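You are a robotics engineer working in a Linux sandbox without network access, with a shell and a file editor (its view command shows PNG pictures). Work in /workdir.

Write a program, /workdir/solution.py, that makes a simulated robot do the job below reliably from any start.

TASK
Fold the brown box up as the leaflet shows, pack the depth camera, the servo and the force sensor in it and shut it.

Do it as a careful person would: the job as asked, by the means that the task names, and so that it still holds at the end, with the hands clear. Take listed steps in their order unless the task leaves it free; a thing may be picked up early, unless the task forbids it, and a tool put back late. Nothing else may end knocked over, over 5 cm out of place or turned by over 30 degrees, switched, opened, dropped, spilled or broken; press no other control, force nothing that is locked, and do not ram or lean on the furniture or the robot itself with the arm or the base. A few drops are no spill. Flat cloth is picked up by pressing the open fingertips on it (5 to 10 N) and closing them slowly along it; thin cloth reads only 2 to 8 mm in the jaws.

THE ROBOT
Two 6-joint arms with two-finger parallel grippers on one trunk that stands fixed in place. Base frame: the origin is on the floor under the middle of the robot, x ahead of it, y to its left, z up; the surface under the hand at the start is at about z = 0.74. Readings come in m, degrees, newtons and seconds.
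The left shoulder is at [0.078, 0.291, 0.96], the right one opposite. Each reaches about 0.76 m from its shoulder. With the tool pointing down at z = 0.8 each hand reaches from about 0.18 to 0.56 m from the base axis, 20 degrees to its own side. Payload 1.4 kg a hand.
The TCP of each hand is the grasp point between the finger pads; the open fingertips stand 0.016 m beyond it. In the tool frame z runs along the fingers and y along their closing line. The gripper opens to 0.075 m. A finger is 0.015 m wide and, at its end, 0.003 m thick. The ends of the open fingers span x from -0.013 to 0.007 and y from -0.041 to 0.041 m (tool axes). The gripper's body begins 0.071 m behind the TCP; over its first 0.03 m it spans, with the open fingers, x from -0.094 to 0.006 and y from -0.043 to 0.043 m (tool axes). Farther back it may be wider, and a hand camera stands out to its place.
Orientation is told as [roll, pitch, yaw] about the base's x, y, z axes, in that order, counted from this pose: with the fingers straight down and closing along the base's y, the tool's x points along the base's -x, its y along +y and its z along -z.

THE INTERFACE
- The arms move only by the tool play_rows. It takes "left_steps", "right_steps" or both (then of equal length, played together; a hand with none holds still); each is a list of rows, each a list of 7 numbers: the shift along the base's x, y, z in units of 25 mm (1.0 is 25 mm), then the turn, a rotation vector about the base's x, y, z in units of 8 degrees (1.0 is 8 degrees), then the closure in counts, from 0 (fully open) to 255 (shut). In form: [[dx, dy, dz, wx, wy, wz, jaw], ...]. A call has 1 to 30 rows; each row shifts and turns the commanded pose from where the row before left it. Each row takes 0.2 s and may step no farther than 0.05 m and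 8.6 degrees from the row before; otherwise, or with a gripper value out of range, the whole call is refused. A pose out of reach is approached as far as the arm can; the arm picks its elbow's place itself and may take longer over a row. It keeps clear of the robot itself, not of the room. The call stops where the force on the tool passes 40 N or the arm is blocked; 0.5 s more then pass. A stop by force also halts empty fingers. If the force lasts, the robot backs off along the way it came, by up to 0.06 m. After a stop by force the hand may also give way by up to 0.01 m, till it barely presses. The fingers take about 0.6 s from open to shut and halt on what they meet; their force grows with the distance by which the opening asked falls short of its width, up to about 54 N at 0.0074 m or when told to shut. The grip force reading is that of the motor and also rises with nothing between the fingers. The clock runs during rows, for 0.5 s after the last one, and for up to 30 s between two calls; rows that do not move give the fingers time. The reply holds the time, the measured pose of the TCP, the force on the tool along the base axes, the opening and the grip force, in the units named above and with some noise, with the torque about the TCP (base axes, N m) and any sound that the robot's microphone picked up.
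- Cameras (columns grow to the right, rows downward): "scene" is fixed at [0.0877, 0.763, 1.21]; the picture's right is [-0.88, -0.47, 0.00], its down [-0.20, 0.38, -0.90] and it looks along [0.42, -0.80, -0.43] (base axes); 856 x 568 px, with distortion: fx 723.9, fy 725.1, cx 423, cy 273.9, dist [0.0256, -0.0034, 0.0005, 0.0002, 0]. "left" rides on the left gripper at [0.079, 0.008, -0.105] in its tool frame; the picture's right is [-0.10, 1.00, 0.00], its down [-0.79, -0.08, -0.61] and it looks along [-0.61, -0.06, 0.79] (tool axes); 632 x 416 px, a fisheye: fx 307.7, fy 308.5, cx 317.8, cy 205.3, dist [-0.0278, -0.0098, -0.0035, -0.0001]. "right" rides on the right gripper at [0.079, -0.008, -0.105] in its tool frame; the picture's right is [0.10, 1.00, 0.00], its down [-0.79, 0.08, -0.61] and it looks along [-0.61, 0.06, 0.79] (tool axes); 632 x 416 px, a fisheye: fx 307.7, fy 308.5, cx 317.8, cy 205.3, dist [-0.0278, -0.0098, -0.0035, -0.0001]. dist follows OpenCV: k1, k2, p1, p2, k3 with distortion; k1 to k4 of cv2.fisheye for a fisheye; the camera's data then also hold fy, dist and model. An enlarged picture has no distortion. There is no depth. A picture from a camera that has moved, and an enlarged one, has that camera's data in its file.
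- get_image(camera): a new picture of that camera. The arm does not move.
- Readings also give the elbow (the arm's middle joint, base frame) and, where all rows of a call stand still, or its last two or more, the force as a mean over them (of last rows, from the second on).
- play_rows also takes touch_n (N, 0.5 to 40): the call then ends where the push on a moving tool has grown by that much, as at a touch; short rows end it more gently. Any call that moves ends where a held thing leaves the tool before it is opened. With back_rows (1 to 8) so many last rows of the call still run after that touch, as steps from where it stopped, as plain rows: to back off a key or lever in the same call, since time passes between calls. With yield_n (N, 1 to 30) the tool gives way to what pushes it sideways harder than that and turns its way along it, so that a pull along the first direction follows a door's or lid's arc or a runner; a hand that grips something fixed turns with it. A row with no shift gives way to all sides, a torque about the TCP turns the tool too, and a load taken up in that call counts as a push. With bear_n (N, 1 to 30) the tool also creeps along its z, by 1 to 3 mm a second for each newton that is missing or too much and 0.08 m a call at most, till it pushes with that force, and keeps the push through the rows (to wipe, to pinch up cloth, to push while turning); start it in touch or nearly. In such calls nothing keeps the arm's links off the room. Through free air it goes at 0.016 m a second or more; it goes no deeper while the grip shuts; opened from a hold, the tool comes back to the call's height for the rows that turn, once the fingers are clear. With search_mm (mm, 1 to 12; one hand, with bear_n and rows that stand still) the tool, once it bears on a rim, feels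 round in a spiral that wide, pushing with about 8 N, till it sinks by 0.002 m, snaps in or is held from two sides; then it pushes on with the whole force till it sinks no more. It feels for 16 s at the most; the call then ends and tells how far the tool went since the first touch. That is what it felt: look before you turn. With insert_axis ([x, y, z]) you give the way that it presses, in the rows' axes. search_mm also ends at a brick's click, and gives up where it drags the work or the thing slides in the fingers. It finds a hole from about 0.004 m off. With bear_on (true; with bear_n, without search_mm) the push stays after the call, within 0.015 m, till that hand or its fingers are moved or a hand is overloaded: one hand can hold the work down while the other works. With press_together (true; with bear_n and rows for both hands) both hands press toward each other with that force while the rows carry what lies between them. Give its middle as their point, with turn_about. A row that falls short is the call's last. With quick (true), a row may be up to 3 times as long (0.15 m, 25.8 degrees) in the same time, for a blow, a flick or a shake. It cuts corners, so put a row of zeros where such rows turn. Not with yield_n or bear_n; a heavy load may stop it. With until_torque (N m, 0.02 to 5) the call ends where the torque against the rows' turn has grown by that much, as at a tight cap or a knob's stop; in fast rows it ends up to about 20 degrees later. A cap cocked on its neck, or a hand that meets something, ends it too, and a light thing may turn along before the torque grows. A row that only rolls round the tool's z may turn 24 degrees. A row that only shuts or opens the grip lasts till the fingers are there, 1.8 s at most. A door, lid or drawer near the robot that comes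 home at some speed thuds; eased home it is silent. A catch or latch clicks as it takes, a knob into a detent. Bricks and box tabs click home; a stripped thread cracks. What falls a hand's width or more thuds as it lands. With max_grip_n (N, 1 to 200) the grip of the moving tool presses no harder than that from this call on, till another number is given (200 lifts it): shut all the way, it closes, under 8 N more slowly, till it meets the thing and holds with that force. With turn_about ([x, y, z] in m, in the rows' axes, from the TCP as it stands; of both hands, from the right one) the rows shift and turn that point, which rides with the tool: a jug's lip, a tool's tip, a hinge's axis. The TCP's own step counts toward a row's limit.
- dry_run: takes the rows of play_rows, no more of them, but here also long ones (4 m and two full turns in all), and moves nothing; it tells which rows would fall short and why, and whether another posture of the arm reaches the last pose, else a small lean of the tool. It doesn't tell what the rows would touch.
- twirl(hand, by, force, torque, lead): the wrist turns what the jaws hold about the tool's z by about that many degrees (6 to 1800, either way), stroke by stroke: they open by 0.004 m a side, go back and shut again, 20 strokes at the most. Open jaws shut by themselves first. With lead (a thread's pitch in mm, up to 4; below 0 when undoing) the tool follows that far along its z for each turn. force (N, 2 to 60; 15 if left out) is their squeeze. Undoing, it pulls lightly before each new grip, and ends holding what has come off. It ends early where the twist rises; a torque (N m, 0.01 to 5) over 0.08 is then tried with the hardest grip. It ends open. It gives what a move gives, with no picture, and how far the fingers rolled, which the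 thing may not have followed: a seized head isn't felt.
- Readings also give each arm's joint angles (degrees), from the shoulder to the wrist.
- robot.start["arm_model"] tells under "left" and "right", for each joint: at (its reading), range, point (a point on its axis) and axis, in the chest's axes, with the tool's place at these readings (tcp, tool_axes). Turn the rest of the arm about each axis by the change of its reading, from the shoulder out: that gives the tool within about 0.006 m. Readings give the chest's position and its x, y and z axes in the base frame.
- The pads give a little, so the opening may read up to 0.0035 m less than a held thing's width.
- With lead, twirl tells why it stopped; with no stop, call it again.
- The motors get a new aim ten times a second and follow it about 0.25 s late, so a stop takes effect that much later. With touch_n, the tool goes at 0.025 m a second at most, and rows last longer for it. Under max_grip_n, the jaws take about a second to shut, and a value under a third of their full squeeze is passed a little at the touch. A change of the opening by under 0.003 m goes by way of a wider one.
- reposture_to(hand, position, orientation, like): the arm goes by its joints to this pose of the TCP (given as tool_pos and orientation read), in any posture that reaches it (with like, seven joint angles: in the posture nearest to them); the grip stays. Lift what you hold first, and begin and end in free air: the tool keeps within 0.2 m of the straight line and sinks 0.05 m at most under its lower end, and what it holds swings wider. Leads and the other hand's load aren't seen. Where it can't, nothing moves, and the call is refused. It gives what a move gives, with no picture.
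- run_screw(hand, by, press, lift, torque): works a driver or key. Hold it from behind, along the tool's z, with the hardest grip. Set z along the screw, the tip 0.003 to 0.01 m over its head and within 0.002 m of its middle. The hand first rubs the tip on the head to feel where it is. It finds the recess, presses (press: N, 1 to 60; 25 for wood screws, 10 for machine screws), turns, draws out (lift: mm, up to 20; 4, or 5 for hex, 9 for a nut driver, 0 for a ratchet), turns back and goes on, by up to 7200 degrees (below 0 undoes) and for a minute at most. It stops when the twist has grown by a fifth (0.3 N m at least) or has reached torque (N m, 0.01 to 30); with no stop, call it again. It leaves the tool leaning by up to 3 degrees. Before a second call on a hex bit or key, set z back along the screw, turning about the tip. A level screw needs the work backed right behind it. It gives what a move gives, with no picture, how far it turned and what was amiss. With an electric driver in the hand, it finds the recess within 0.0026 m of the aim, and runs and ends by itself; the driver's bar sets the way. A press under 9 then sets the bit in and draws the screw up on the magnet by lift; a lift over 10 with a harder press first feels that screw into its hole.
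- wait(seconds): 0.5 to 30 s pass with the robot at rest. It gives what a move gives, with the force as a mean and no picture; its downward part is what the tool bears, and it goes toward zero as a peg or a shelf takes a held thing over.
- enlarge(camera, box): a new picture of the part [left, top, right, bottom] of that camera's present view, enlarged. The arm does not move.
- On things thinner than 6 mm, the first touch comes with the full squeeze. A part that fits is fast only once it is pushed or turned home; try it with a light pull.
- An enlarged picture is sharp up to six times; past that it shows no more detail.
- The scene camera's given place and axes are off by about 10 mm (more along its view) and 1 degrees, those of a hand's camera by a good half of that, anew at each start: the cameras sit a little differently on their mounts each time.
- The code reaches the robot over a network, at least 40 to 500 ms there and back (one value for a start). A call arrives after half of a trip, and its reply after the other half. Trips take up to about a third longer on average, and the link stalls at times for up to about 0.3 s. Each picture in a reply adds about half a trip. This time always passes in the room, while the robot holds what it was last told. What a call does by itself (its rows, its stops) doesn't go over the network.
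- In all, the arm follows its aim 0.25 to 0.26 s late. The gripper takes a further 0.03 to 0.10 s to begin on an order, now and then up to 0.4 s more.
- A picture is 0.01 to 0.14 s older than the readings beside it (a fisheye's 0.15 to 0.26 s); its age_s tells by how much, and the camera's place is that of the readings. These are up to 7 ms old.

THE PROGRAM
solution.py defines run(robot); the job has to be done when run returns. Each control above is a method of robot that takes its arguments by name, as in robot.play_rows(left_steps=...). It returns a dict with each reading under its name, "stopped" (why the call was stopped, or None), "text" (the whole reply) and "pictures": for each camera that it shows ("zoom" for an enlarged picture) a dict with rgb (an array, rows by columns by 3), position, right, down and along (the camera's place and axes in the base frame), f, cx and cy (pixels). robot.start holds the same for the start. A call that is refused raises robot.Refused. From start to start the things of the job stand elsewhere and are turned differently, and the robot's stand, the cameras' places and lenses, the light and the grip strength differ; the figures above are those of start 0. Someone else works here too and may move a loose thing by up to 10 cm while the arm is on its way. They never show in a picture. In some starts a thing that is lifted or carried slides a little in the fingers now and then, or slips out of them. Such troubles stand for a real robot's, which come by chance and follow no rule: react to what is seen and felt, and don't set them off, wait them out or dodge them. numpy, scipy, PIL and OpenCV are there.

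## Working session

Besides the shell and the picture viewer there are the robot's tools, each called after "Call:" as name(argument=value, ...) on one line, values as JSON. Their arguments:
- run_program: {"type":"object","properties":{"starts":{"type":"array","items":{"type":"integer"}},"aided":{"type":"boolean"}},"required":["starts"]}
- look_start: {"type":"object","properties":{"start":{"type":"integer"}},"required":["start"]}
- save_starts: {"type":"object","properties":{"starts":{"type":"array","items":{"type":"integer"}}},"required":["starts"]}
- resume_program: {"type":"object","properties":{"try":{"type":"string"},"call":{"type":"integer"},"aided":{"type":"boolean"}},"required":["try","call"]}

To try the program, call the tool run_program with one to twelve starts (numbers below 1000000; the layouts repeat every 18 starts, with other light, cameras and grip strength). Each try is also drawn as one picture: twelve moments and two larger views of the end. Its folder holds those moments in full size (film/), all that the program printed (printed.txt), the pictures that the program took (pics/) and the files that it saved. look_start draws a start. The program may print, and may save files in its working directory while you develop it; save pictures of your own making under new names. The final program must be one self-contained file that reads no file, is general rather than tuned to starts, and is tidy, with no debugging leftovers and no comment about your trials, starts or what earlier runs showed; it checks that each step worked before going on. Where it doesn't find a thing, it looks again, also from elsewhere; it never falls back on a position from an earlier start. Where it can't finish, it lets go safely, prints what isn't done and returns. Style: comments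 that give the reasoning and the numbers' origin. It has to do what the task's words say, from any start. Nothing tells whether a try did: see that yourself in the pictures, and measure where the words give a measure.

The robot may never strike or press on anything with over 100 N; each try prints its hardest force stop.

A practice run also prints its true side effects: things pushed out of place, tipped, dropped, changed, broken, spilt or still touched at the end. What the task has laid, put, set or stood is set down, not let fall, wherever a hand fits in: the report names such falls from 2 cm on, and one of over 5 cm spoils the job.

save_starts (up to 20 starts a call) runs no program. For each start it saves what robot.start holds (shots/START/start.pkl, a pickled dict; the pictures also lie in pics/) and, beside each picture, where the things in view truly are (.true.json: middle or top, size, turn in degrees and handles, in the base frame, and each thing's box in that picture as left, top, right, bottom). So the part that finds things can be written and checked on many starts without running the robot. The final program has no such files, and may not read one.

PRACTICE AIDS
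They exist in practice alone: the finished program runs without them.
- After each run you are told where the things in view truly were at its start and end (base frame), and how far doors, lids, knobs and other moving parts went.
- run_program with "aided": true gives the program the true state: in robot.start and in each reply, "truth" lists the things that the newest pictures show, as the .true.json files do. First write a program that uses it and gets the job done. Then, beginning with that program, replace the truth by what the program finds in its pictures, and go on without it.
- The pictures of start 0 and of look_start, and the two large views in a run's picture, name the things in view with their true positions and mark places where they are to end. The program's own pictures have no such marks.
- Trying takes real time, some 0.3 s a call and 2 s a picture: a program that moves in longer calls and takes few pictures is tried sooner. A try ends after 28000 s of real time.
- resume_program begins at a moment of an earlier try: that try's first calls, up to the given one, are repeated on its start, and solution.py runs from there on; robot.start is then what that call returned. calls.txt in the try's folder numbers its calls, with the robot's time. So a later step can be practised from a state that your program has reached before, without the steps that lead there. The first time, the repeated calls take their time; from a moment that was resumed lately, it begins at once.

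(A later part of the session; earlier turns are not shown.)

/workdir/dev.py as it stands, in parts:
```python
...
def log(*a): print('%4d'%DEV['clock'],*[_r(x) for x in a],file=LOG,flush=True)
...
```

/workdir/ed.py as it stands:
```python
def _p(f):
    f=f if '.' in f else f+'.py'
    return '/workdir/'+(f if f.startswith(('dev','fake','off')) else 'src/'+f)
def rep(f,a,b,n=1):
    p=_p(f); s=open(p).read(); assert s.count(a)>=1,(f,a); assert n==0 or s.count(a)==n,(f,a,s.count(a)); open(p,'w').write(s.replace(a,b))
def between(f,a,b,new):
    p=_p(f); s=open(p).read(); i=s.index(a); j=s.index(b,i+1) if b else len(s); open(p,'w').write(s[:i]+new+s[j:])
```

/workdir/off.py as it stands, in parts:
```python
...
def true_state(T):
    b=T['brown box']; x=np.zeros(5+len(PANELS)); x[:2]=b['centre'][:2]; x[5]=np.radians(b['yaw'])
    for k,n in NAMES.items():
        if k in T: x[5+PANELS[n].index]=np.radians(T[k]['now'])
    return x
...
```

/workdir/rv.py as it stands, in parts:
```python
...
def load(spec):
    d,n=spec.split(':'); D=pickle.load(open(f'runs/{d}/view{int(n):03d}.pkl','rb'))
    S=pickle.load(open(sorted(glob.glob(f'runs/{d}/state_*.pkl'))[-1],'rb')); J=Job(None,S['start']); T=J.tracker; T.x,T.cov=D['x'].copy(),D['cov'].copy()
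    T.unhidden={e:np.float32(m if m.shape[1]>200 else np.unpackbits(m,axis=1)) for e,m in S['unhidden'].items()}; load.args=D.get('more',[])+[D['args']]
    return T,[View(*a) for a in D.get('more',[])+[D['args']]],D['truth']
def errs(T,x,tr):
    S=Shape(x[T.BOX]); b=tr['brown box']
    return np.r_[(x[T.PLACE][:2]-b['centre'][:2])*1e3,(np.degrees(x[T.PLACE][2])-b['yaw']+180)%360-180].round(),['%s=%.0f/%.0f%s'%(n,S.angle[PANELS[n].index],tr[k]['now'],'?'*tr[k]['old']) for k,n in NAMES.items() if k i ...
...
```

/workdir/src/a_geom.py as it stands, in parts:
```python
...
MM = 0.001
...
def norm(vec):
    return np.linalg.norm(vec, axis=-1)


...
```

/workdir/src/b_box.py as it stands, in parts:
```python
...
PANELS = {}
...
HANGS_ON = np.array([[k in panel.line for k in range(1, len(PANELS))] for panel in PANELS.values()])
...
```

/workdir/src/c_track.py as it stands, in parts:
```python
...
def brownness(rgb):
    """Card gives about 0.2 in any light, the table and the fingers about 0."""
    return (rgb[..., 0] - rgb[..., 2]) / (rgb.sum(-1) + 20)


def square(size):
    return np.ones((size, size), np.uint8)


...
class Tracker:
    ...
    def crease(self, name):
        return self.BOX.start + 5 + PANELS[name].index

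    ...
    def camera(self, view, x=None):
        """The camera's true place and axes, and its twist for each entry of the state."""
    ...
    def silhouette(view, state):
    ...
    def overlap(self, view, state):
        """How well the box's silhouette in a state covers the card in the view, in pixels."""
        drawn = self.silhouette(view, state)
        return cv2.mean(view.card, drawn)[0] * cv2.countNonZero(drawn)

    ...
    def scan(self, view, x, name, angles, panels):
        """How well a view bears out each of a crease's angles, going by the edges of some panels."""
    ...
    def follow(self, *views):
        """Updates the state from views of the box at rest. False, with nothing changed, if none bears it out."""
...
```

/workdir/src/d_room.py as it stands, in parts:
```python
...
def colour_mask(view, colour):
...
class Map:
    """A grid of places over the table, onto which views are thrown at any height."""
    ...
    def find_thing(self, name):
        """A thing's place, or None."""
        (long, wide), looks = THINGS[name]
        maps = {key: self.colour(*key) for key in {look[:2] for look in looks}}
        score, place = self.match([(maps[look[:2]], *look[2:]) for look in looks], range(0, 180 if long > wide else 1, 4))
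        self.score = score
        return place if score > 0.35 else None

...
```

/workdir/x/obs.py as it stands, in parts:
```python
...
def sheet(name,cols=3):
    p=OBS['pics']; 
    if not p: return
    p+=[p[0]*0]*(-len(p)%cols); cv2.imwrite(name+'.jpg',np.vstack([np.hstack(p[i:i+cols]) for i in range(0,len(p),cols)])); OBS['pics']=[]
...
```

```bash
cd /workdir && cat src/d_room.py; sed -n 1,145p src/b_box.py | sed -n 60,145p
```

```text
# ---------------------------------------------------------------- finding things on the table
def patch(x, y, half_x, half_y):
    """Points (m) that fill a rectangle given in mm."""
    return (np.mgrid[-half_x:half_x + 0.1:2, -half_y:half_y + 0.1:2].reshape(2, -1).T + [x, y]) * MM


def ring(radius):
    angles = np.linspace(0, 2 * np.pi, 48, endpoint=False)
    return np.c_[np.cos(angles), np.sin(angles)] * radius * MM


def frame(half_x, half_y):
    """Points along a rectangle's four sides, as many on each."""
    run, ends = np.tile(np.linspace(-0.7, 0.7, 12), 2), np.repeat([1, -1], 12)
    return np.vstack([np.c_[run, ends], np.c_[ends, run]]) * [half_x, half_y] * MM


# name: half its size in mm (the jaws close along the second), and its looks as
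# (colour, height in mm, points, weight): where that colour should be, and where it should not.
THINGS = {
    'depth camera': ((44, 13), [('black', 19, patch(0, 0, 38, 7), 1), ('black', 19, frame(49, 19), -1),
                                ('black', 19, np.vstack([patch(x, 0, 5, 4) for x in (-52, 52)]), -1)]),
    'servo': ((27, 21), [('purple', 20, patch(0, 0, 18, 4), 0.7), ('purple', 20, frame(27, 13), -0.5),
                         ('black', 20, np.vstack([patch(0, y, 18, 2) for y in (-13, 13)]), 0.3),
                         ('black', 20, frame(32, 27), -0.4)]),
    'force sensor': ((24, 24), [('red', 10, ring(21), 1), ('red', 10, ring(32), -0.7)]),
}
LEAFLET_LEAN = np.radians(30)      # the leaflet is an A3 sheet that leans back on a stand


def colour_mask(view, colour):
    soft = cv2.GaussianBlur(view.rgb, (0, 0), 1.0)
    r, g, b = soft.transpose(2, 0, 1)
    if colour == 'red':
        red = cv2.morphologyEx(np.uint8((r - 2 * g + b > 0.15 * r + 4) & (r > 1.1 * b)), cv2.MORPH_CLOSE, square(7))
        for rim in cv2.findContours(red, cv2.RETR_EXTERNAL, cv2.CHAIN_APPROX_SIMPLE)[0]:
            cv2.fillConvexPoly(red, cv2.convexHull(rim), 1)       # the ring and the plate in it
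        return red
    if colour == 'purple':
        return (b > 1.2 * g + 6) & (r > 1.02 * g)
    return r < 0.5 * cv2.morphologyEx(r, cv2.MORPH_CLOSE, square(91))


class Map:
    """A grid of places over the table, onto which views are thrown at any height."""

    def __init__(self, tracker, views, middle=(0.52, 0), half=(0.42, 0.68), cell=4 * MM):
        self.views, self.cell, self.allowed = views, cell, True
        self.cameras = [tracker.camera(view)[:2] for view in views]
        self.unhidden = [tracker.unhidden.get(view.eye) for view in views]
        lines = [np.arange(at - by, at + by, cell) for at, by in zip(middle, half)]
        self.places = np.stack(np.meshgrid(*lines, [TABLE], indexing='ij'), -1)[:, :, 0]

    def share(self, images, shown, height):
        """The images' mean on the level at a height (mm); near views count for more."""
        total, count = 0, 0.5
        for image, seen, view, (place, axes) in zip(images, shown, self.views, self.cameras):
            rays = (self.places + Z * height * MM - place) @ axes
            pixels, weight = view.lens.pixels(rays), norm(rays) ** -3
            total += weight * sample(np.float32(image * seen), pixels)
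            count += weight * sample(seen, pixels)
        return np.float32(total / count)

    def card(self, height):
        return self.share([view.card for view in self.views], [view.free for view in self.views], height)

    def colour(self, colour, height):
        return self.share([colour_mask(view, colour) for view in self.views], self.unhidden, height)

    def match(self, parts, yaws):
        """The best score of a pattern of (map, points, weight), and its x, y and yaw."""
        found = []
        for yaw in np.radians(yaws):
            score = 0
            for image, points, weight in parts:
                cells = np.rint(points @ rot(Z * yaw)[:2, :2].T / self.cell).astype(int)
                reach = np.abs(cells).max()
                kernel = np.zeros((2 * reach + 1,) * 2, np.float32)
                np.add.at(kernel, tuple(cells.T + reach), weight / len(points))
                score += cv2.filter2D(image, -1, kernel, borderType=cv2.BORDER_CONSTANT)
            score = cv2.GaussianBlur(score, (0, 0), 2 * MM / self.cell) * self.allowed
            found.append((score.max(), *self.places.reshape(-1, 3)[score.argmax(), :2], yaw))
        return max(found)[0], np.array(max(found)[1:])

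    def find_box(self, state, turned):
        """The place of the box, folded as in state and turned from there by so many degrees at most, or None."""
        shape = Shape(np.r_[0, 0, -TABLE, 0, 0, 0, state[6:]])
        grid = np.mgrid[-140:140:7, -170:280:7, 0:1].reshape(3, -1).T
        points = np.vstack([shape.point(name, grid[inside(panel.outline, grid * MM)]) for name, panel in PANELS.items()])
        level = np.rint(points[:, 2] / 0.025) * 25
        score, place = self.match([(self.card(height), points[level == height, :2], np.mean(level == height))
                                   for height in set(level)], np.degrees(state[5]) + np.arange(-turned, turned, 4))
        return place if score > 0.4 else None

    def find_thing(self, name):
        """A thing's place, or None."""
        (long, wide), looks = THINGS[name]
        maps = {key: self.colour(*key) for key in {look[:2] for look in looks}}
        score, place = self.match([(maps[look[:2]], *look[2:]) for look in looks], range(0, 180 if long > wide else 1, 4))
        self.score = score
        return place if score > 0.35 else None

    def find_leaflet(self):
        """Points all over the leaflet, found by its four brown drawings and the paper beside them."""
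        sin, cos = np.sin(LEAFLET_LEAN), np.cos(LEAFLET_LEAN)
        parts = []
        for up, brown, paper in ((40, (100, -100), (160, 50, -50, -150)), (70, (100, -100), (160, 30, -50, -150)),
                                 (145, (-151,), (-206, -101)), (223, (147,), (203, 98))):
            for spots, weight in ((brown, 1), (paper, -0.25)):
                points = np.vstack([patch(up * sin, across, 0, 18 * abs(weight)) for across in spots])
                parts.append((self.card(up * cos), points, weight * len(spots) / 9))
        score, (x, y, yaw) = self.match(parts, range(-70, 71, 3))
        self.score = score
        up, across = np.mgrid[0:305:16j, -210:210:22j].reshape(2, -1) * MM
        points = np.c_[up * sin, across, up * cos] @ rot(Z * yaw).T + [x, y, TABLE]
        return points if score > 0.45 else points[:0]

    def find_edge(self):
        """The table's near edge, where the dark floor begins: its normal and its distance from the origin."""
        light = self.share([view.rgb[..., 0] / np.percentile(view.rgb, 95) for view in self.views], self.unhidden, 0)
        x, y, yaw = self.match([(light, patch(10 * s, 0, 2, 350), s) for s in (1, -1)], range(-60, 61))[1]
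        inward = np.array([np.cos(yaw), np.sin(yaw)])
        return inward, inward @ [x, y]

def blank_edges(step=4 * MM):
    """Points along all cuts and creases: place, way out of the panel, panel, and whether it is a cut."""
    rows = []
    loops = [(panel, panel.outline) for panel in PANELS.values()]
    loops += [(PANELS['base'], np.array([(s * u, v) for u, v in SLOT[::s]]) * MM) for s in (1, -1)]
    for panel, loop in loops:
        for a, b in zip(loop, np.roll(loop, -1, 0)):
            count, out = int(norm(b - a) / step), unit([b[1] - a[1], a[0] - b[0]])
            for k in range(count if count > 1 else 0):
                at = a + (b - a) * (k + 0.5) / count
                beside = [other for other in PANELS.values() if inside(other.outline, at + 0.3 * MM * out)]
                if not any(other.parent is panel for other in beside):
                    rows.append([*at, CARD / 2 * MM, *out, 0, panel.index, panel.parent not in beside])
    rows = np.array(rows)
    return rows[:, :3], rows[:, 3:6], rows[:, 6].astype(int), rows[:, 7] > 0


def blank_rims(step=20 * MM):
    """The panels' outlines in pieces short enough to be drawn straight in a fisheye's picture."""
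    rows = np.array([[*at, CARD / 2 * MM, panel.index] for panel in PANELS.values()
                     for a, b in zip(panel.outline, np.roll(panel.outline, -1, 0))
                     for at in np.linspace(a, b, int(norm(b - a) / step) + 1, endpoint=False)])
    return rows[:, :3], rows[:, 3].astype(int)


EDGE_AT, EDGE_OUT, EDGE_PANEL, EDGE_CUT = blank_edges()
EDGE_PARENT = np.array([(panel.parent or panel).index for panel in PANELS.values()])[EDGE_PANEL]
RIM_AT, RIM_PANEL = blank_rims()
HANGS_ON = np.array([[k in panel.line for k in range(1, len(PANELS))] for panel in PANELS.values()])


class Shape:
    """The box in one state: x, y, lift, two tilts, yaw, then each crease's angle (radians)."""

    def __init__(self, state):
        self.state = state
        self.angle = np.degrees(np.r_[0, state[6:]])
        R, t = [rot([state[3], state[4], 0]) @ rot(Z * state[5])], [state[:3] + Z * TABLE]
        for panel in list(PANELS.values())[1:]:
            k = panel.parent.index
            R.append(R[k] @ rot(panel.axis * state[5 + panel.index]))
            t.append(t[k] + (R[k] - R[-1]) @ panel.at)
        self.R, self.t = np.array(R), np.array(t)

    def point(self, name, flat):
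        """Where a panel's point, given in mm on the flat blank, now is."""
        k = PANELS[name].index
        return np.asarray(flat, float) * MM @ self.R[k].T + self.t[k]

    def local(self, point, name='base'):
        k = PANELS[name].index
        return (point - self.t[k]) @ self.R[k] / MM

    def twists(self):
        panels = list(PANELS.values())[1:]
        axes = np.array([self.R[p.index] @ p.axis for p in panels])
        points = np.array([self.R[p.index] @ p.at + self.t[p.index] for p in panels])
        return np.hstack([shifts(np.eye(3)), spins(np.eye(3), self.t[0]), spins(axes, points)])

    def hides(self, eye, points, own):
        """Which points (on the panels own) lie behind another panel."""
        hidden = np.zeros(len(points), bool)
        for panel in PANELS.values():
            k = panel.index
            e, p = (eye - self.t[k]) @ self.R[k], (points - self.t[k]) @ self.R[k]
            for level in (0.2 * MM, (CARD - 0.2) * MM):
                part = (level - e[2]) / (p[:, 2] - e[2] + 1e-12)
                test = np.flatnonzero((part > 0) & (part < 1) & (own != k) & ~hidden)
                hidden[test] = inside(panel.outline, e[:2] + part[test, None] * (p[test] - e)[:, :2])
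        return hidden

    def edges(self, eye):
        """The edge points as an eye sees them: the rim of the face that it sees, the far rim
        of the cut (the same where the cut is turned away), the way out, the way along, and
        whether it is an edge at all: a crease is round and shows only as a skyline."""
        R = self.R[EDGE_PANEL]
        mid = np.einsum('nij,nj->ni', R, EDGE_AT) + self.t[EDGE_PANEL]
        out, up = np.einsum('nij,nj->ni', R, EDGE_OUT), R[:, :, 2]
        along = cross(up, out)
        across = unit(cross(along, eye - mid))
        across *= np.sign(dot(across, out))[:, None]
        skyline = dot(across, np.einsum('nij,nj->ni', self.R[EDGE_PARENT], EDGE_OUT)) < 0
        face = np.where(EDGE_CUT[:, None], np.sign(dot(eye - mid, up))[:, None] * up, across) * CARD / 2 * MM
        shows = EDGE_CUT & (dot(eye - mid, out) > 0)
        return mid + face, np.where(shows[:, None], mid - face, mid + face), out, along, EDGE_CUT | skyline
```

```bash
cd /workdir && cat > t16.py <<'E'
from rv import *
for spec in sys.argv[1:]:
    T,vs,tr=load(spec); print(spec,'start',*errs(T,T.x,tr)[:1],np.degrees(T.x[[T.crease('back'),T.crease('lid')]])); ok=T.follow(*vs); print(ok,*errs(T,T.x,tr))
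    c=[T.crease('back'),T.crease('lid')]; x=T.x.copy()
    for n in ('flap',('wing',1),('wing',-1)): x[T.crease(n)]=np.radians(60 if n=='flap' else 90)
    for v in vs: v.camera=T.camera(v)[:2]
    pan=HANGS_ON[:,PANELS['back'].index-1]
    for back in range(20,76,5):
        r=[]
        for lid in range(-6,80,3):
            x[c]=np.radians([back,lid]); r.append((sum(T.overlap(v,x[T.BOX]) for v in vs),lid))
        o,lid=max(r); x[c]=np.radians([back,lid])
        s=sum(T.scan(v,x,'lid',np.radians(lid+np.arange(-4,5,2)),pan) for v in vs)
        print(back,lid,int(o/60),'|',lid-4+2*s.argmax(),int(s.max()),end=';  ')
    print()
E
python3 t16.py 070_start71:139 070_start55:148 070_start61:145 070_start68:120
```

```text
070_start71:139 start [ 3. -4. -0.] [30. 20.]
True [ 1. -3. -0.] ['back=31/44?', 'lid=18/1', 'flap=57/64', "('back ear', 1)=90/87"]
20 30 1777 | 32 1876;  25 24 1796 | 24 1911;  30 18 1810 | 18 1946;  35 12 1808 | 12 1949;  40 6 1798 | 6 1943;  45 0 1783 | 0 1908;  50 -6 1768 | -8 1889;  55 -6 1649 | -10 1779;  60 -6 1534 | -10 1613;  65 -6 1449 | -10 1502;  70 -6 1354 | -10 1399;  75 -6 1258 | -10 1300;  
070_start55:148 start [-17.  -5.  -0.] [60. 40.]
True [-18.  -3.  -0.] ['back=60/52', 'lid=45/53', 'flap=38/28', "('wing', -1)=99/92"]
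20 78 946 | 82 976;  25 78 1002 | 80 1008;  30 72 1026 | 74 1038;  35 69 1048 | 71 1067;  40 63 1070 | 67 1098;  45 57 1092 | 61 1134;  50 51 1117 | 55 1173;  55 48 1137 | 48 1232;  60 42 1145 | 40 1241;  65 33 1134 | 31 1223;  70 24 1124 | 24 1204;  75 18 1122 | 18 1195;  
070_start61:145 start [ 2. -5. -0.] [90. 10.]
True [-2.  3. -0.] ['back=87/61?', 'lid=9/55', 'flap=75/21', "('wing', 1)=100/91", "('wing', -1)=102/91"]
20 78 1206 | 82 1219;  25 78 1242 | 80 1257;  30 72 1265 | 76 1291;  35 69 1288 | 71 1322;  40 63 1306 | 67 1354;  45 60 1326 | 60 1387;  50 54 1340 | 54 1414;  55 48 1351 | 48 1434;  60 42 1360 | 42 1464;  65 36 1362 | 36 1468;  70 30 1360 | 30 1458;  75 24 1349 | 24 1440;  
070_start68:120 start [-1. -5.  0.] [30. 20.]
True [-4.  2.  1.] ['back=31/42', 'lid=16/0', 'flap=60/64', "('back ear', 1)=91/88", "('back ear', -1)=92/88?"]
20 30 1923 | 30 2031;  25 24 1941 | 24 2066;  30 18 1948 | 16 2096;  35 12 1945 | 10 2102;  40 3 1939 | 5 2093;  45 -3 1936 | -3 2080;  50 -6 1896 | -10 2069;  55 -6 1768 | -10 1882;  60 -6 1650 | -10 1733;  65 -6 1557 | -10 1612;  70 -6 1469 | -10 1514;  75 -6 1376 | -10 1411;  
```

```bash
cd /workdir && cat > t17.py <<'E'
from rv import *
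spec=sys.argv[1]
T,vs,tr=load(spec); ok=T.follow(*vs); x=T.x.copy(); t=true_state(tr)
for n in ('back','lid','flap',('wing',1),('wing',-1)): x[T.crease(n)]=t[5+PANELS[n].index]
ims=[]
for v in vs:
    v.camera=T.camera(v)[:2]; s=T.silhouette(v,x[T.BOX])>0; s2=T.silhouette(v,T.x[T.BOX])>0
    print(int(T.overlap(v,x[T.BOX])/60),int(T.overlap(v,T.x[T.BOX])/60))
    im=np.uint8(np.clip(v.rgb[...,::-1],0,255)).copy(); im[(v.card>0)&~s]=(0,255,0); im[(v.card<0)&s]=(255,0,255); im[(v.card==0)&s]=(255,255,0); ims.append(im)
sheet([ims[k] for k in (0,1,2,3,6,7)],3,w=520)
E
python3 t17.py 070_start68:120
```

```text
447 454
493 494
126 128
267 267
7 9
9 9
210 208
386 388
```

View /workdir/v/a.jpg

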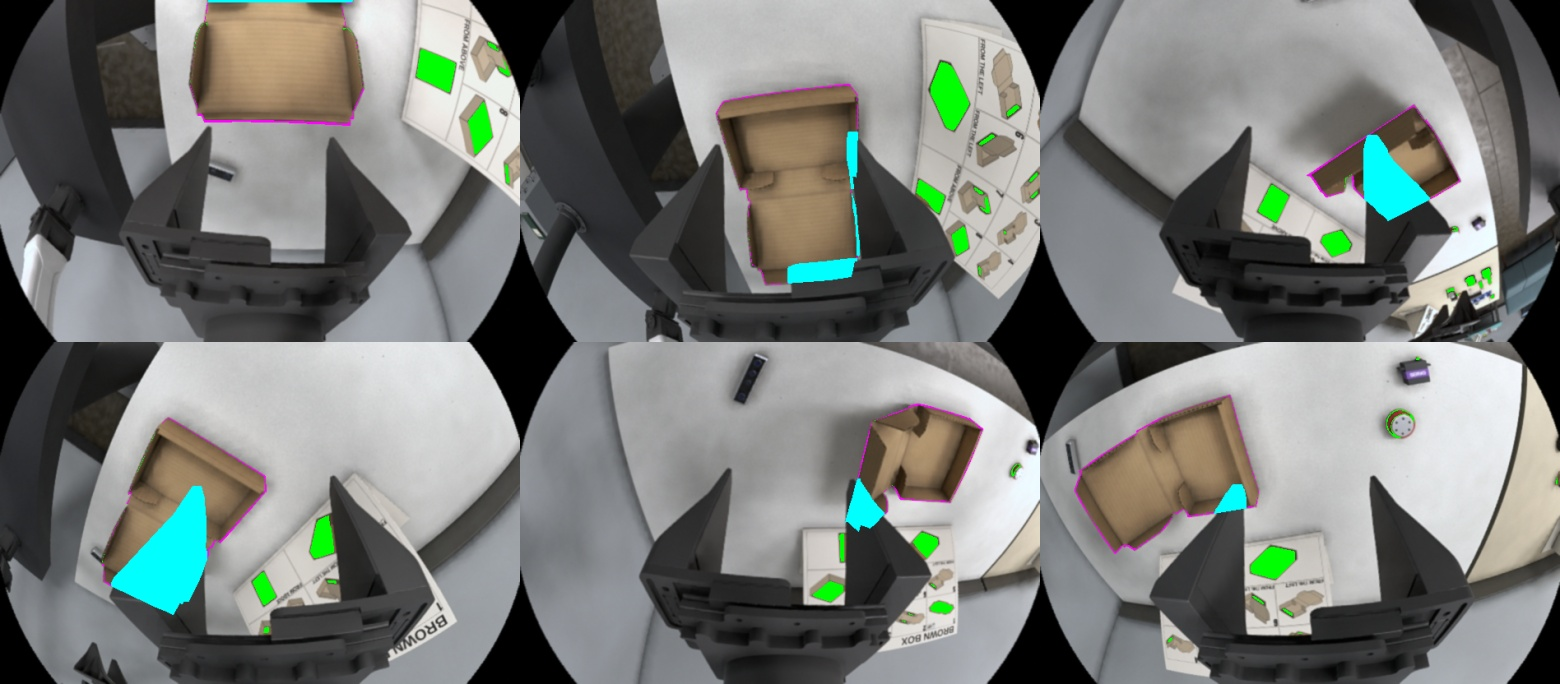

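```bash
cd /workdir && for a in 55:2077 61:2002 69:2419; do s=${a%:*}; t=${a#*:}; V=1 FROM=$((t+25)) TO=$((t+75)) ./lg 070_start$s 70 150 | grep -v 'travel\|settle\|tour\|thing\|use \|resync\|TEXT\|shut l\|ease\|bear' | sed 's/ g 0 [0-9]*//; s/ g 7[0-9.]* [0-9]//; s/   \. //; s/ [0-9/,]\{30,\}//' | tail -6; done; V=1 FROM=2205 TO=2290 ./lg 070_start64 70 150 | grep -v 'travel\|settle\|tour\|use \|resync\|TEXT'| sed 's/ [0-9/,]\{30,\}//'; grep thing runs/070_start64/log.txt | tail -12; ls runs/070_start64/pics | tail -12
```

```text
2143 shut r [-1 80 191] [-0 0 -2] 
2144   look 157 L 117/184 FAIL [431 48 -174] [-16 2 -0]  ba=74/76? li=25/53! fl=37/28! w-=100/93!
2144   look 157 L 116/186 FAIL [431 47 -174] [-16 1 -0]  ba=73/76? li=24/53! fl=52/28! be+=104/130? w+=86/90! be-=87/88? w-=101/93!
2144 TROUBLE shut Trouble('the box is not as it was expected') [look]
2144 RECOVER
2152 leave l [9 -70 123] [0 1 -2] g 0.1 35 
2065 shut r [4 53 75] [4 -15 22] ba=76 li=58 w+=85 be-=120 w-=89
2074 shut r [-0 102 192] [-1 0 -2] 
2075   look 154 L 119/193 FAIL [433 94 -174] [0 5 0]  ba=75/76? li=22/55! fl=67/21!
2075   look 154 L 115/181 FAIL [433 94 -174] [0 5 0]  ba=75/76? li=20/55! fl=66/21! be+=98/93? w+=87/90! be-=85/120? w-=92/93
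2075 TROUBLE shut Trouble('the box is not as it was expected') [look]
2075 RECOVER
2487 shut r [-3 98 197] [0 1 -2] g 0.3 44 
2488   look 230 L 119/212 FAIL [428 87 183] [2 -2 -1]  ba=69/74? li=27/53! fl=54/26! w-=83/90!
2488   look 230 L 144/219 FAIL [428 87 183] [2 -2 -1]  ba=69/74? li=26/53! fl=62/26! be+=98/88? w+=85/87 be-=87/117? w-=88/90
2488 TROUBLE shut Trouble('the box is not as it was expected') [look]
2488 RECOVER
2494 leave l [8 -68 119] [-0 -1 -3] 
070_start64/log.txt
2205    . both l [-2 -89 73] [-0 -1 -3] g 0.1 31 r [-2 40 34] [-1 -3 9] g 71.5 2 li=84
2210    . press_lid l [-4 -48 84] [-6 3 0] g 15.8 0 
2215    . bear l [6 -57 60] [1 1 26] g 15.7 0 w-=87
2216    . bear l [4 -56 61] [-2 1 18] g 15.8 0 
2225    . shut r [-4 90 81] [6 3 -2] g 75.2 0 
2227    . ease_off l [1 -57 79] [0 -1 -3] g 15.8 0 
2228    . shut l [-2 -57 124] [1 0 -2] g 74.5 0 
2260   look 185 L [419 94 179] [3 -5 -1]  ba=88/87 li=107/90! fl=62/89! be+=78/89! w+=110/88! be
2260   thing 192 depth camera 0.59 [712 -32 76] [283 -96 76]
2260   thing 192 servo 0.15 None 
2260   thing 192 force sensor 0.00 None 
2260 STAGE end 2260
2288 DONE
1998   thing 168 servo 0.85 [588 248 116] [6 -1 -1]
2019   thing 170 servo 0.70 [466 111 0] [1 -1 0]
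2030   thing 171 depth camera 0.94 [412 -324 100] [-4 -3 1]
2068   thing 173 depth camera 0.72 [478 93 168] [58 28 -12]
2083   thing 174 depth camera 0.68 [470 89 172] [50 24 -8]
2093 TROUBLE pack Trouble('the fingers met something on their way to the depth camera') [carry]
2123   thing 182 depth camera 0.72 [432 56 176] [3 -7 -3]
2123   thing 182 servo 0.66 [476 104 0] [1 -4 0]
2123   thing 182 force sensor 0.93 [380 108 0] [2 -4 20]
2260   thing 192 depth camera 0.59 [712 -32 76] [283 -96 76]
2260   thing 192 servo 0.15 None 
2260   thing 192 force sensor 0.00 None 
972_right.json
972_right.png
975_left.json
975_left.png
976_right.json
976_right.png
979_left.json
979_left.png
980_right.json
980_right.png
985_right.json
985_right.png
```

```bash
cd /workdir && for s in 54 55 61 62 65 68 69; do echo == $s; sed -n '/STAGE contents/,/STAGE lid/p' runs/070_start$s/log.txt | grep 'thing\|PACK\|TROUBLE\|ASIDE\|TEXT' | sed 's/ *[0-9]* *thing//; s/depth //; s/force //' | cut -c1-70 | tr '\n' ';' | sed 's/ *[0-9]* PACK/\n  PACK/g; s/TEXT stopped in row//g; s/hand): the force on the//g'; echo; done
```

```text
== 54

  PACK sensor; 142 sensor 0.98 [426 334 0] [10 0 11];1898  7 (left hand): the on the tool changed by as ;1899 TROUBLE pack Trouble('the fingers met some on their way to the se; 150 camera 0.87 [520 -332 36] [11 -1 2]; 150 servo 0.79 [504 380 140] [3 -10 4]; 150 sensor 0.84 [412 388 0] [5 -4 12];
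  PACK sensor; 151 sensor 0.99 [416 390 0] [9 -2 12]; 153 sensor 0.98 [377 84 0] [8 -2 -84];
  PACK servo; 154 servo 0.88 [504 388 136] [3 -2 0]; 156 servo 0.79 [453 92 8] [8 -5 2];
  PACK camera; 157 camera 0.81 [518 -330 36] [9 1 2]; 159 camera 0.90 [423 40 4] [12 -2 -1];
== 55

  PACK sensor; 135 sensor 0.99 [384 318 0] [-18 -3 -75]; 137 sensor 0.99 [383 79 0] [-20 -5 10];
  PACK servo; 138 servo 0.82 [470 326 88] [-21 0 -5]; 140 servo 0.70 [462 84 0] [-23 -10 -5];
  PACK camera; 141 camera 0.83 [336 -466 12] [-20 -2 3]; 143 camera 0.72 [481 72 4] [33 34 -2];
  PACK camera; 144 camera 0.71 [431 34 8] [-17 -4 2];
== 61

  PACK sensor; 133 sensor 0.99 [318 320 0] [-2 3 -58]; 135 sensor 0.98 [467 100 0] [-3 3 71];
  PACK servo; 136 servo 0.85 [230 268 148] [0 7 -1]; 138 servo 0.76 [388 98 168] [-1 7 -1];
  PACK camera; 139 camera 0.93 [314 -352 108] [1 6 -1]; 141 camera 0.63 [497 15 164] [55 -34 -22];
  PACK camera; 142 camera 0.81 [441 53 8] [-1 4 2];
== 62

  PACK sensor; 161 sensor 0.98 [276 358 0] [3 0 78]; 163 sensor 0.99 [388 89 0] [2 -3 -16];
  PACK servo; 164 servo 0.82 [414 382 136] [-3 0 2]; 166 servo 0.85 [469 97 0] [0 -3 -4];
  PACK camera; 167 camera 0.94 [640 -316 136] [-1 1 1]; 169 camera 0.83 [446 49 4] [10 -0 0];
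== 65

  PACK sensor; 132 sensor 0.95 [444 334 0] [-6 5 -85]; 134 sensor 0.96 [455 -103 0] [5 5 8];
  PACK servo; 135 servo 0.82 [284 262 28] [2 2 -3];2050  26 (left hand): the held left the tool; the c; 136 servo 0.19 None ;2055 TROUBLE pack Trouble('the servo is not where it was expected') [c; 144 camera 0.87 [300 -352 132] [5 2 2]; 144 servo 0.69 [268 48 0] [1 -3 1]; 144 sensor 0.90 [452 -104 0] [2 4 9];
  PACK servo; 145 servo 0.82 [270 52 0] [3 1 1]; 146 servo 0.70 [287 101 4] [1 -1 5];
  PACK servo;2142 SET_ASIDE servo; 147 servo 0.82 [287 101 0] [1 -1 1]; 149 servo 0.88 [277 255 4] [-1 -1 1];
  PACK servo; 150 servo 0.83 [279 257 4] [1 1 1]; 152 servo 0.72 [372 -95 0] [4 0 5];
  PACK camera; 153 camera 0.95 [302 -350 132] [7 4 2]; 155 camera 0.86 [416 -49 8] [4 4 -2];
== 68

  PACK sensor; 137 sensor 0.99 [380 392 0] [-6 2 60]; 139 sensor 0.98 [438 83 0] [-5 2 11];
  PACK servo; 140 servo 0.73 [292 410 104] [-2 -2 2]; 142 servo 0.84 [366 76 0] [-5 -1 -2];
  PACK camera; 143 camera 0.94 [320 -296 160] [0 4 1]; 145 camera 0.73 [415 28 176] [6 -2 9];
== 69

  PACK sensor; 207 sensor 0.99 [404 338 0] [4 -4 55]; 209 sensor 0.98 [384 95 0] [0 -4 -38];
  PACK servo; 210 servo 0.86 [664 262 96] [0 -5 -2]; 212 servo 0.79 [468 93 4] [2 -4 -1];
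  PACK camera; 213 camera 0.85 [444 -328 0] [-4 -3 0]; 215 camera 0.58 [380 147 40] [-52 96 36];
  PACK camera; 216 camera 0.87 [504 69 92] [72 18 88];
  PACK camera; 217 camera 0.85 [484 123 20] [52 72 16];
  PACK camera; 218 camera 0.79 [438 47 176] [6 -4 -8];
```

```bash
cd /workdir && cat > t18.py <<'E'
from rv import *
ims=[]
for spec in sys.argv[1:]:
    T,vs,tr=load(spec); v=vs[-1]
    im=np.uint8(np.clip(v.rgb[...,::-1]*1.3,0,255)).copy(); m=np.uint8(colour_mask(v,'black')*T.unhidden[v.eye]>0)
    cv2.drawContours(im,cv2.findContours(m,cv2.RETR_LIST,cv2.CHAIN_APPROX_NONE)[0],-1,(0,255,0),1); ims.append(im[:300,100:540])
sheet(ims,3)
E
python3 t18.py 070_start69:215 070_start69:216 070_start69:217 070_start61:141 070_start55:143 070_start64:173
```

```text
(no output)
```

View /workdir/v/a.jpg

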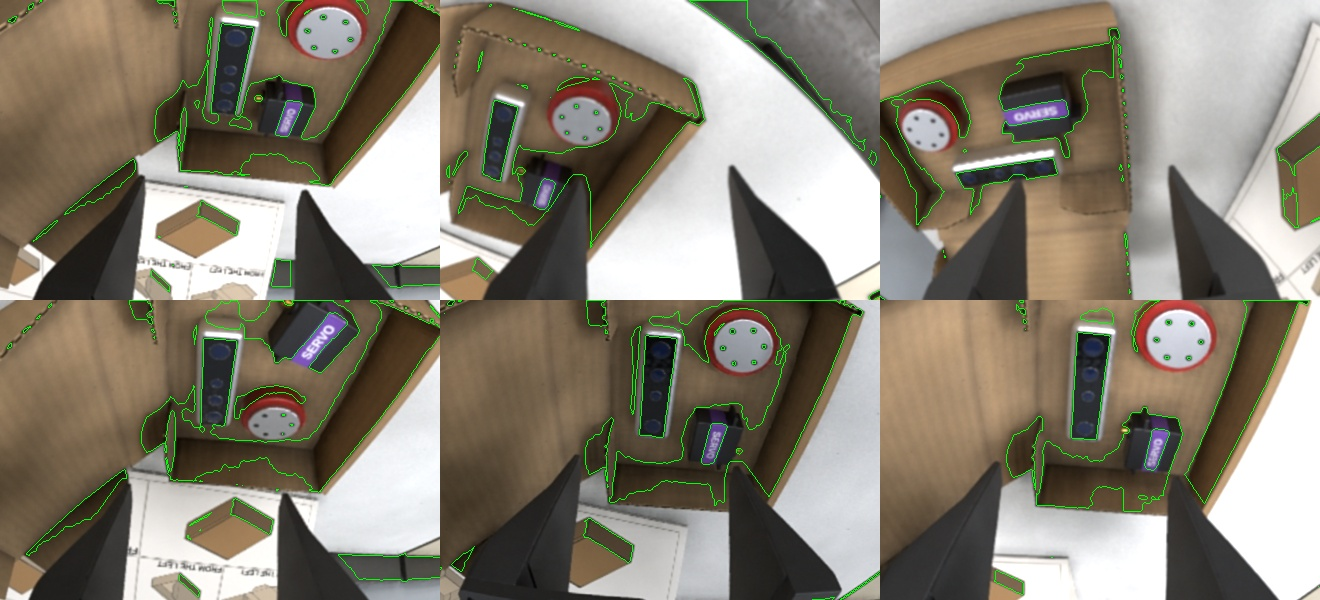

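```bash
cd /workdir && python3 - <<'E'
from ed import *
rep('d_room', "    return r < 0.5 * cv2.morphologyEx(r, cv2.MORPH_CLOSE, square(91))", "    return (r < 0.5 * cv2.morphologyEx(r, cv2.MORPH_CLOSE, square(91))) & (brownness(soft) < 0.08)")
E
cat > rthings.py <<'E'
# regression of thing finding on saved views
from rv import *
import re
n=bad=0; low=[]
for f in sorted(glob.glob(f'runs/{sys.argv[1]}/log.txt')):
    d=f.split('/')[1]; L=[l.split() for l in open(f) if '  thing ' in l]; cnt={}
    for w in L: cnt[w[2]]=cnt.get(w[2],0)+1
    for w in L:
        name=w[3] if w[3]=='servo' else w[3]+' '+w[4]; k=int(w[2]); many=cnt[w[2]]>1
        if many and (k<=16 or len(sys.argv)<3): continue
        try: T,vs,tr=load(f'{d}:{k-7*many}')
        except FileNotFoundError: continue
        if name not in tr or tr[name]['old'] and not many: continue
        t=np.array(tr[name]['centre'][:2]); M=Map(T,vs) if many else Map(T,vs,t,(.14,.14),2*MM)
        p=M.find_thing(name); n+=1; low.append(M.score)
        off=T.x[T.PLACE][:2]-tr['brown box']['centre'][:2]
        if p is None or norm(p[:2]-t-off)>.012 or M.score<.6: bad+=1; print(d,k,many,name,'%.2f'%M.score,None if p is None else ((p[:2]-t-off)*1e3).round(), 'lid %.0f'%tr['lid']['now'])
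print(n,bad,np.percentile(low,[5,50]))
E
(python3 rthings.py '070*' 1 > v/a.txt &  python3 rthings.py '06[58]*' > v/b.txt; wait); cat v/a.txt v/b.txt
```

```text
070_start54 169 True depth camera 0.57 [-308. -537.] lid 93
070_start54 169 True servo 0.17 None lid 93
070_start54 169 True force sensor 0.00 None lid 93
070_start54 178 True depth camera 0.53 [-308. -539.] lid 93
070_start54 178 True servo 0.16 None lid 93
070_start54 178 True force sensor 0.00 None lid 93
070_start55 155 True depth camera 0.69 [-326.  438.] lid 53
070_start56 131 True depth camera 0.91 [-8. 11.] lid 0
070_start56 131 True servo 0.86 [-11.  11.] lid 0
070_start56 167 True servo 0.86 [-5. 11.] lid 0
070_start61 152 True depth camera 0.63 [-328.  420.] lid 55
070_start61 152 True servo 0.67 [-6. 11.] lid 55
070_start61 162 True depth camera 0.55 [-331.  398.] lid 55
070_start61 172 True depth camera 0.55 [-327.  403.] lid 55
070_start61 182 True depth camera 0.55 [-326.  411.] lid 55
070_start61 182 True servo 0.67 [-6. 13.] lid 55
070_start61 192 True depth camera 0.61 [-327.  390.] lid 55
070_start62 21 False force sensor 0.45 [ 1. -0.] lid -0
070_start62 180 True depth camera 0.51 [160. 598.] lid 79
070_start62 180 True servo 0.16 None lid 79
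070_start62 180 True force sensor 0.05 None lid 79
070_start62 189 True depth camera 0.52 [-319. -524.] lid 79
070_start62 189 True servo 0.14 None lid 79
070_start62 189 True force sensor 0.03 None lid 79
070_start62 198 True depth camera 0.50 [-315. -520.] lid 79
070_start62 198 True servo 0.14 None lid 79
070_start62 198 True force sensor 0.02 None lid 79
070_start62 207 True depth camera 0.52 [-323.  428.] lid 79
070_start62 207 True servo 0.14 None lid 79
070_start62 207 True force sensor 0.03 None lid 79
070_start62 216 True depth camera 0.53 [-323.  428.] lid 79
070_start62 216 True servo 0.14 None lid 79
070_start62 216 True force sensor 0.03 None lid 79
070_start64 108 True depth camera 0.91 [-10.  11.] lid 0
070_start64 117 True depth camera 0.92 [-10.   7.] lid 0
070_start64 155 True depth camera 0.89 [-13.  -0.] lid 1
070_start64 164 True depth camera 0.90 [-12.   3.] lid 1
070_start64 192 True depth camera 0.54 [-177.  451.] lid 90
070_start64 192 True servo 0.17 None lid 90
070_start64 192 True force sensor 0.00 None lid 90
070_start65 136 False servo 0.10 None lid 1
070_start65 144 True servo 0.68 [ -4. -12.] lid -0
070_start65 166 True depth camera 0.62 [-300.  496.] lid 79
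070_start65 166 True servo 0.19 None lid 79
070_start65 166 True force sensor 0.00 None lid 79
070_start65 175 True depth camera 0.59 [-296.  508.] lid 79
070_start65 175 True servo 0.20 None lid 79
070_start65 175 True force sensor 0.00 None lid 79
070_start65 184 True depth camera 0.64 [-296.  492.] lid 79
070_start65 184 True servo 0.18 None lid 79
070_start65 184 True force sensor 0.00 None lid 79
070_start65 193 True depth camera 0.66 [-296.  492.] lid 79
070_start65 193 True servo 0.17 None lid 79
070_start65 193 True force sensor 0.00 None lid 79
070_start65 202 True depth camera 0.64 [-300.  500.] lid 79
070_start65 202 True servo 0.18 None lid 79
070_start65 202 True force sensor 0.00 None lid 79
070_start68 155 True depth camera 0.58 [-292.  434.] lid 93
070_start68 155 True servo 0.18 None lid 93
070_start68 155 True force sensor 0.00 None lid 93
070_start68 164 True depth camera 0.57 [-292.  434.] lid 93
070_start68 164 True servo 0.17 None lid 93
070_start68 164 True force sensor 0.00 None lid 93
070_start69 144 True depth camera 0.92 [-10.  10.] lid -0
070_start69 228 True depth camera 0.58 [-4.  3.] lid 52
070_start71 155 True depth camera 0.79 [-11.   9.] lid 1
331 66 [0.14 0.87]
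065_start30 164 False servo 0.73 [-21. -18.] lid -1
065_start30 166 False servo 0.74 [-10. -10.] lid -1
068_start37 172 False servo 0.75 [ -5. -18.] lid 47
068_start37 173 False servo 0.70 [ -3. -14.] lid 47
156 4 [0.74 0.91]
```

```bash
cd /workdir && V=1 FROM=1335 TO=1430 ./lg 070_start56 70 190 | grep -v 'travel\|settle\|tour\|thing\|resync\|TEXT'| sed 's/ [0-9/,]\{30,\}//' | head; V=1 FROM=1305 TO=1335 ./lg 070_start64 70 190 | grep 'look\|use'; V=1 FROM=1480 TO=1492 ./lg 070_start64 70 190 | grep 'look\|use';  V=1 FROM=545 TO=570 ./lg 070_start69 70 190 | grep 'look\|use'; V=1 FROM=1490 TO=1600 ./lg 070_start69 170 190 | grep 'look\|use bite'| sed 's/ [0-9/,]\{30,\}//'
```

```text
070_start56/log.txt
1336    . bite r [2 222 5] [-0 -6 22] g 40.8 0 fl=102
1337    . bite r [2 221 6] [0 -5 23] g 40.7 0 fl=105
1338    . bite r [2 220 8] [-0 -6 22] g 40.3 0 fl=107
1340    . bite r [2 219 9] [-1 -6 20] g 40.3 0 fl=109
1344    . bite r [2 219 9] [-0 -6 20] g 40.3 0 
1352    . leave r [5 248 73] [5 1 -0] g 74.8 0 fl=64
1352   use look_across right [30 25] [1.3 30.1 44] 0s
1355   use look_across right [-90 0] [0.3 21 47.8] 0s
1358   look 104 R 218/245,173/178 [406 66 -181] [-0 -5 -1]  fl=64/64 be+=91/88!
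1317   use look_across right [30 25] [1.3 27.6 45.7] 0s
1320   use look_across right [-90 0] [0.3 18.3 41.3] 0s
1323   look 99 R 215/231,156/163 [415 79 180] [3 -5 -0]  to=83/80! in=96/99! fl=63/64
1323   use bite right [-1 10 18 50] [6.5 9.3 16.9] 1s
1332   look 100 R 122/188 FAIL [415 79 180] [3 -5 -0] 
1332   look 100 R 118/171 FAIL [415 79 180] [3 -5 -0]  fl=66/64 be+=87/87 w+=88/89 be-=87/89
1332 TROUBLE bite Trouble('the box is not as it was expected') [alone begin look]
1481   use look_across right [0 0] [18.9 4.1 49.1] 0s
1483   use look_across right [-90 0] [0.1 25 49.6] 0s
1486   look 120 R 199/231,204/221 [418 80 180] [3 -4 -1]  to=83/80! in=96/99! be-=96/89! w-=27/28
1486   use bite right [-1 10 18 50] [3 11.7 16.9] 0s
1491   look 121 R 112/169 FAIL [417 78 180] [2 -6 -1]  be-=96/89!
1491   look 121 R 114/168 FAIL [418 78 180] [3 -6 -1]  fl=63/64 be+=87/87 w+=91/89 be-=103/89! w-=29/28
1491 TROUBLE bite Trouble('the box is not as it was expected') [alone begin look]
 555   look 51 L 263/305 [418 74 179] [2 -3 0] 
 555   look 52 R 248/290 [417 74 179] [1 -3 -0] 
 555   use bite left [1 0 -45 29] [0.9 12.5 32.1] 0s
 566   look 53 L 81/118 FAIL [417 72 179] [1 -5 -0] 
 566   look 53 L 81/120 FAIL [417 72 179] [1 -5 -0]  s+=83/82 s-=78/78
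 566 TROUBLE bite Trouble('the box is not as it was expected') [alone begin look]
1493   look 133 R 95/99 [422 79 182] [3 -3 -1] 
1521   use look_across right [-20 0] [17.9 14.9 52.4] 0s
1523   use look_across right [-90 0] [0.1 14 67.5] 0s
1526   look 135 R 105/122,122/125 [421 81 180] [3 -2 -1]  w-=10/13
1526   use bite right [-1 10 18 50] [9.7 3.9 16.9] 1s
1535   look 136 R 123/185 FAIL [419 80 181] [1 -3 -0] 
1535   look 136 R 126/182 FAIL [419 81 181] [1 -2 -0]  fl=47/48 be+=93/89! w+=84/87 be-=93/89! w-=7/13!
1535 TROUBLE bite Trouble('the box is not as it was expected') [alone begin look]
1566   look 137 L [420 79 180] [2 -4 -1]  fl=52/48! be+=90/89 w+=88/87 be-=90/89? w-=10/13?
1566   use bite right [-1 10 18 50] [12.4 4.4 16.9] 2s
1598   look 145 R 118/200 FAIL [421 79 180] [3 -4 -1]  fl=52/48!
1598   look 145 R 116/186 FAIL [421 82 180] [3 -1 -1]  fl=43/48! be+=90/89 w+=77/87! be-=92/89! w-=1/13!
1598 TROUBLE bite Trouble('the box is not as it was expected') [alone begin look]
```

```bash
cd /workdir && python3 rv.py 070_start64:100 070_start69:53 070_start69:136 070_start56:$(grep -m1 FAIL runs/070_start56/log.txt | awk '{print $3}')
```

```text
070_start64:100 False [ 3. -5. -0.] ['top=83/80?', 'inner=96/99?']
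070_start69:53 False [ 1. -5. -0.] []
070_start69:136 False [ 1. -2. -0.] ['top=83/80?', 'inner=96/99?', "('back ear', 1)=93/89", "('back ear', -1)=93/89", "('wing', -1)=7/13"]
070_start56:105 False [ 0. -3. -1.] ['top=83/80?', 'inner=96/99', "('wing', 1)=90/87"]
```

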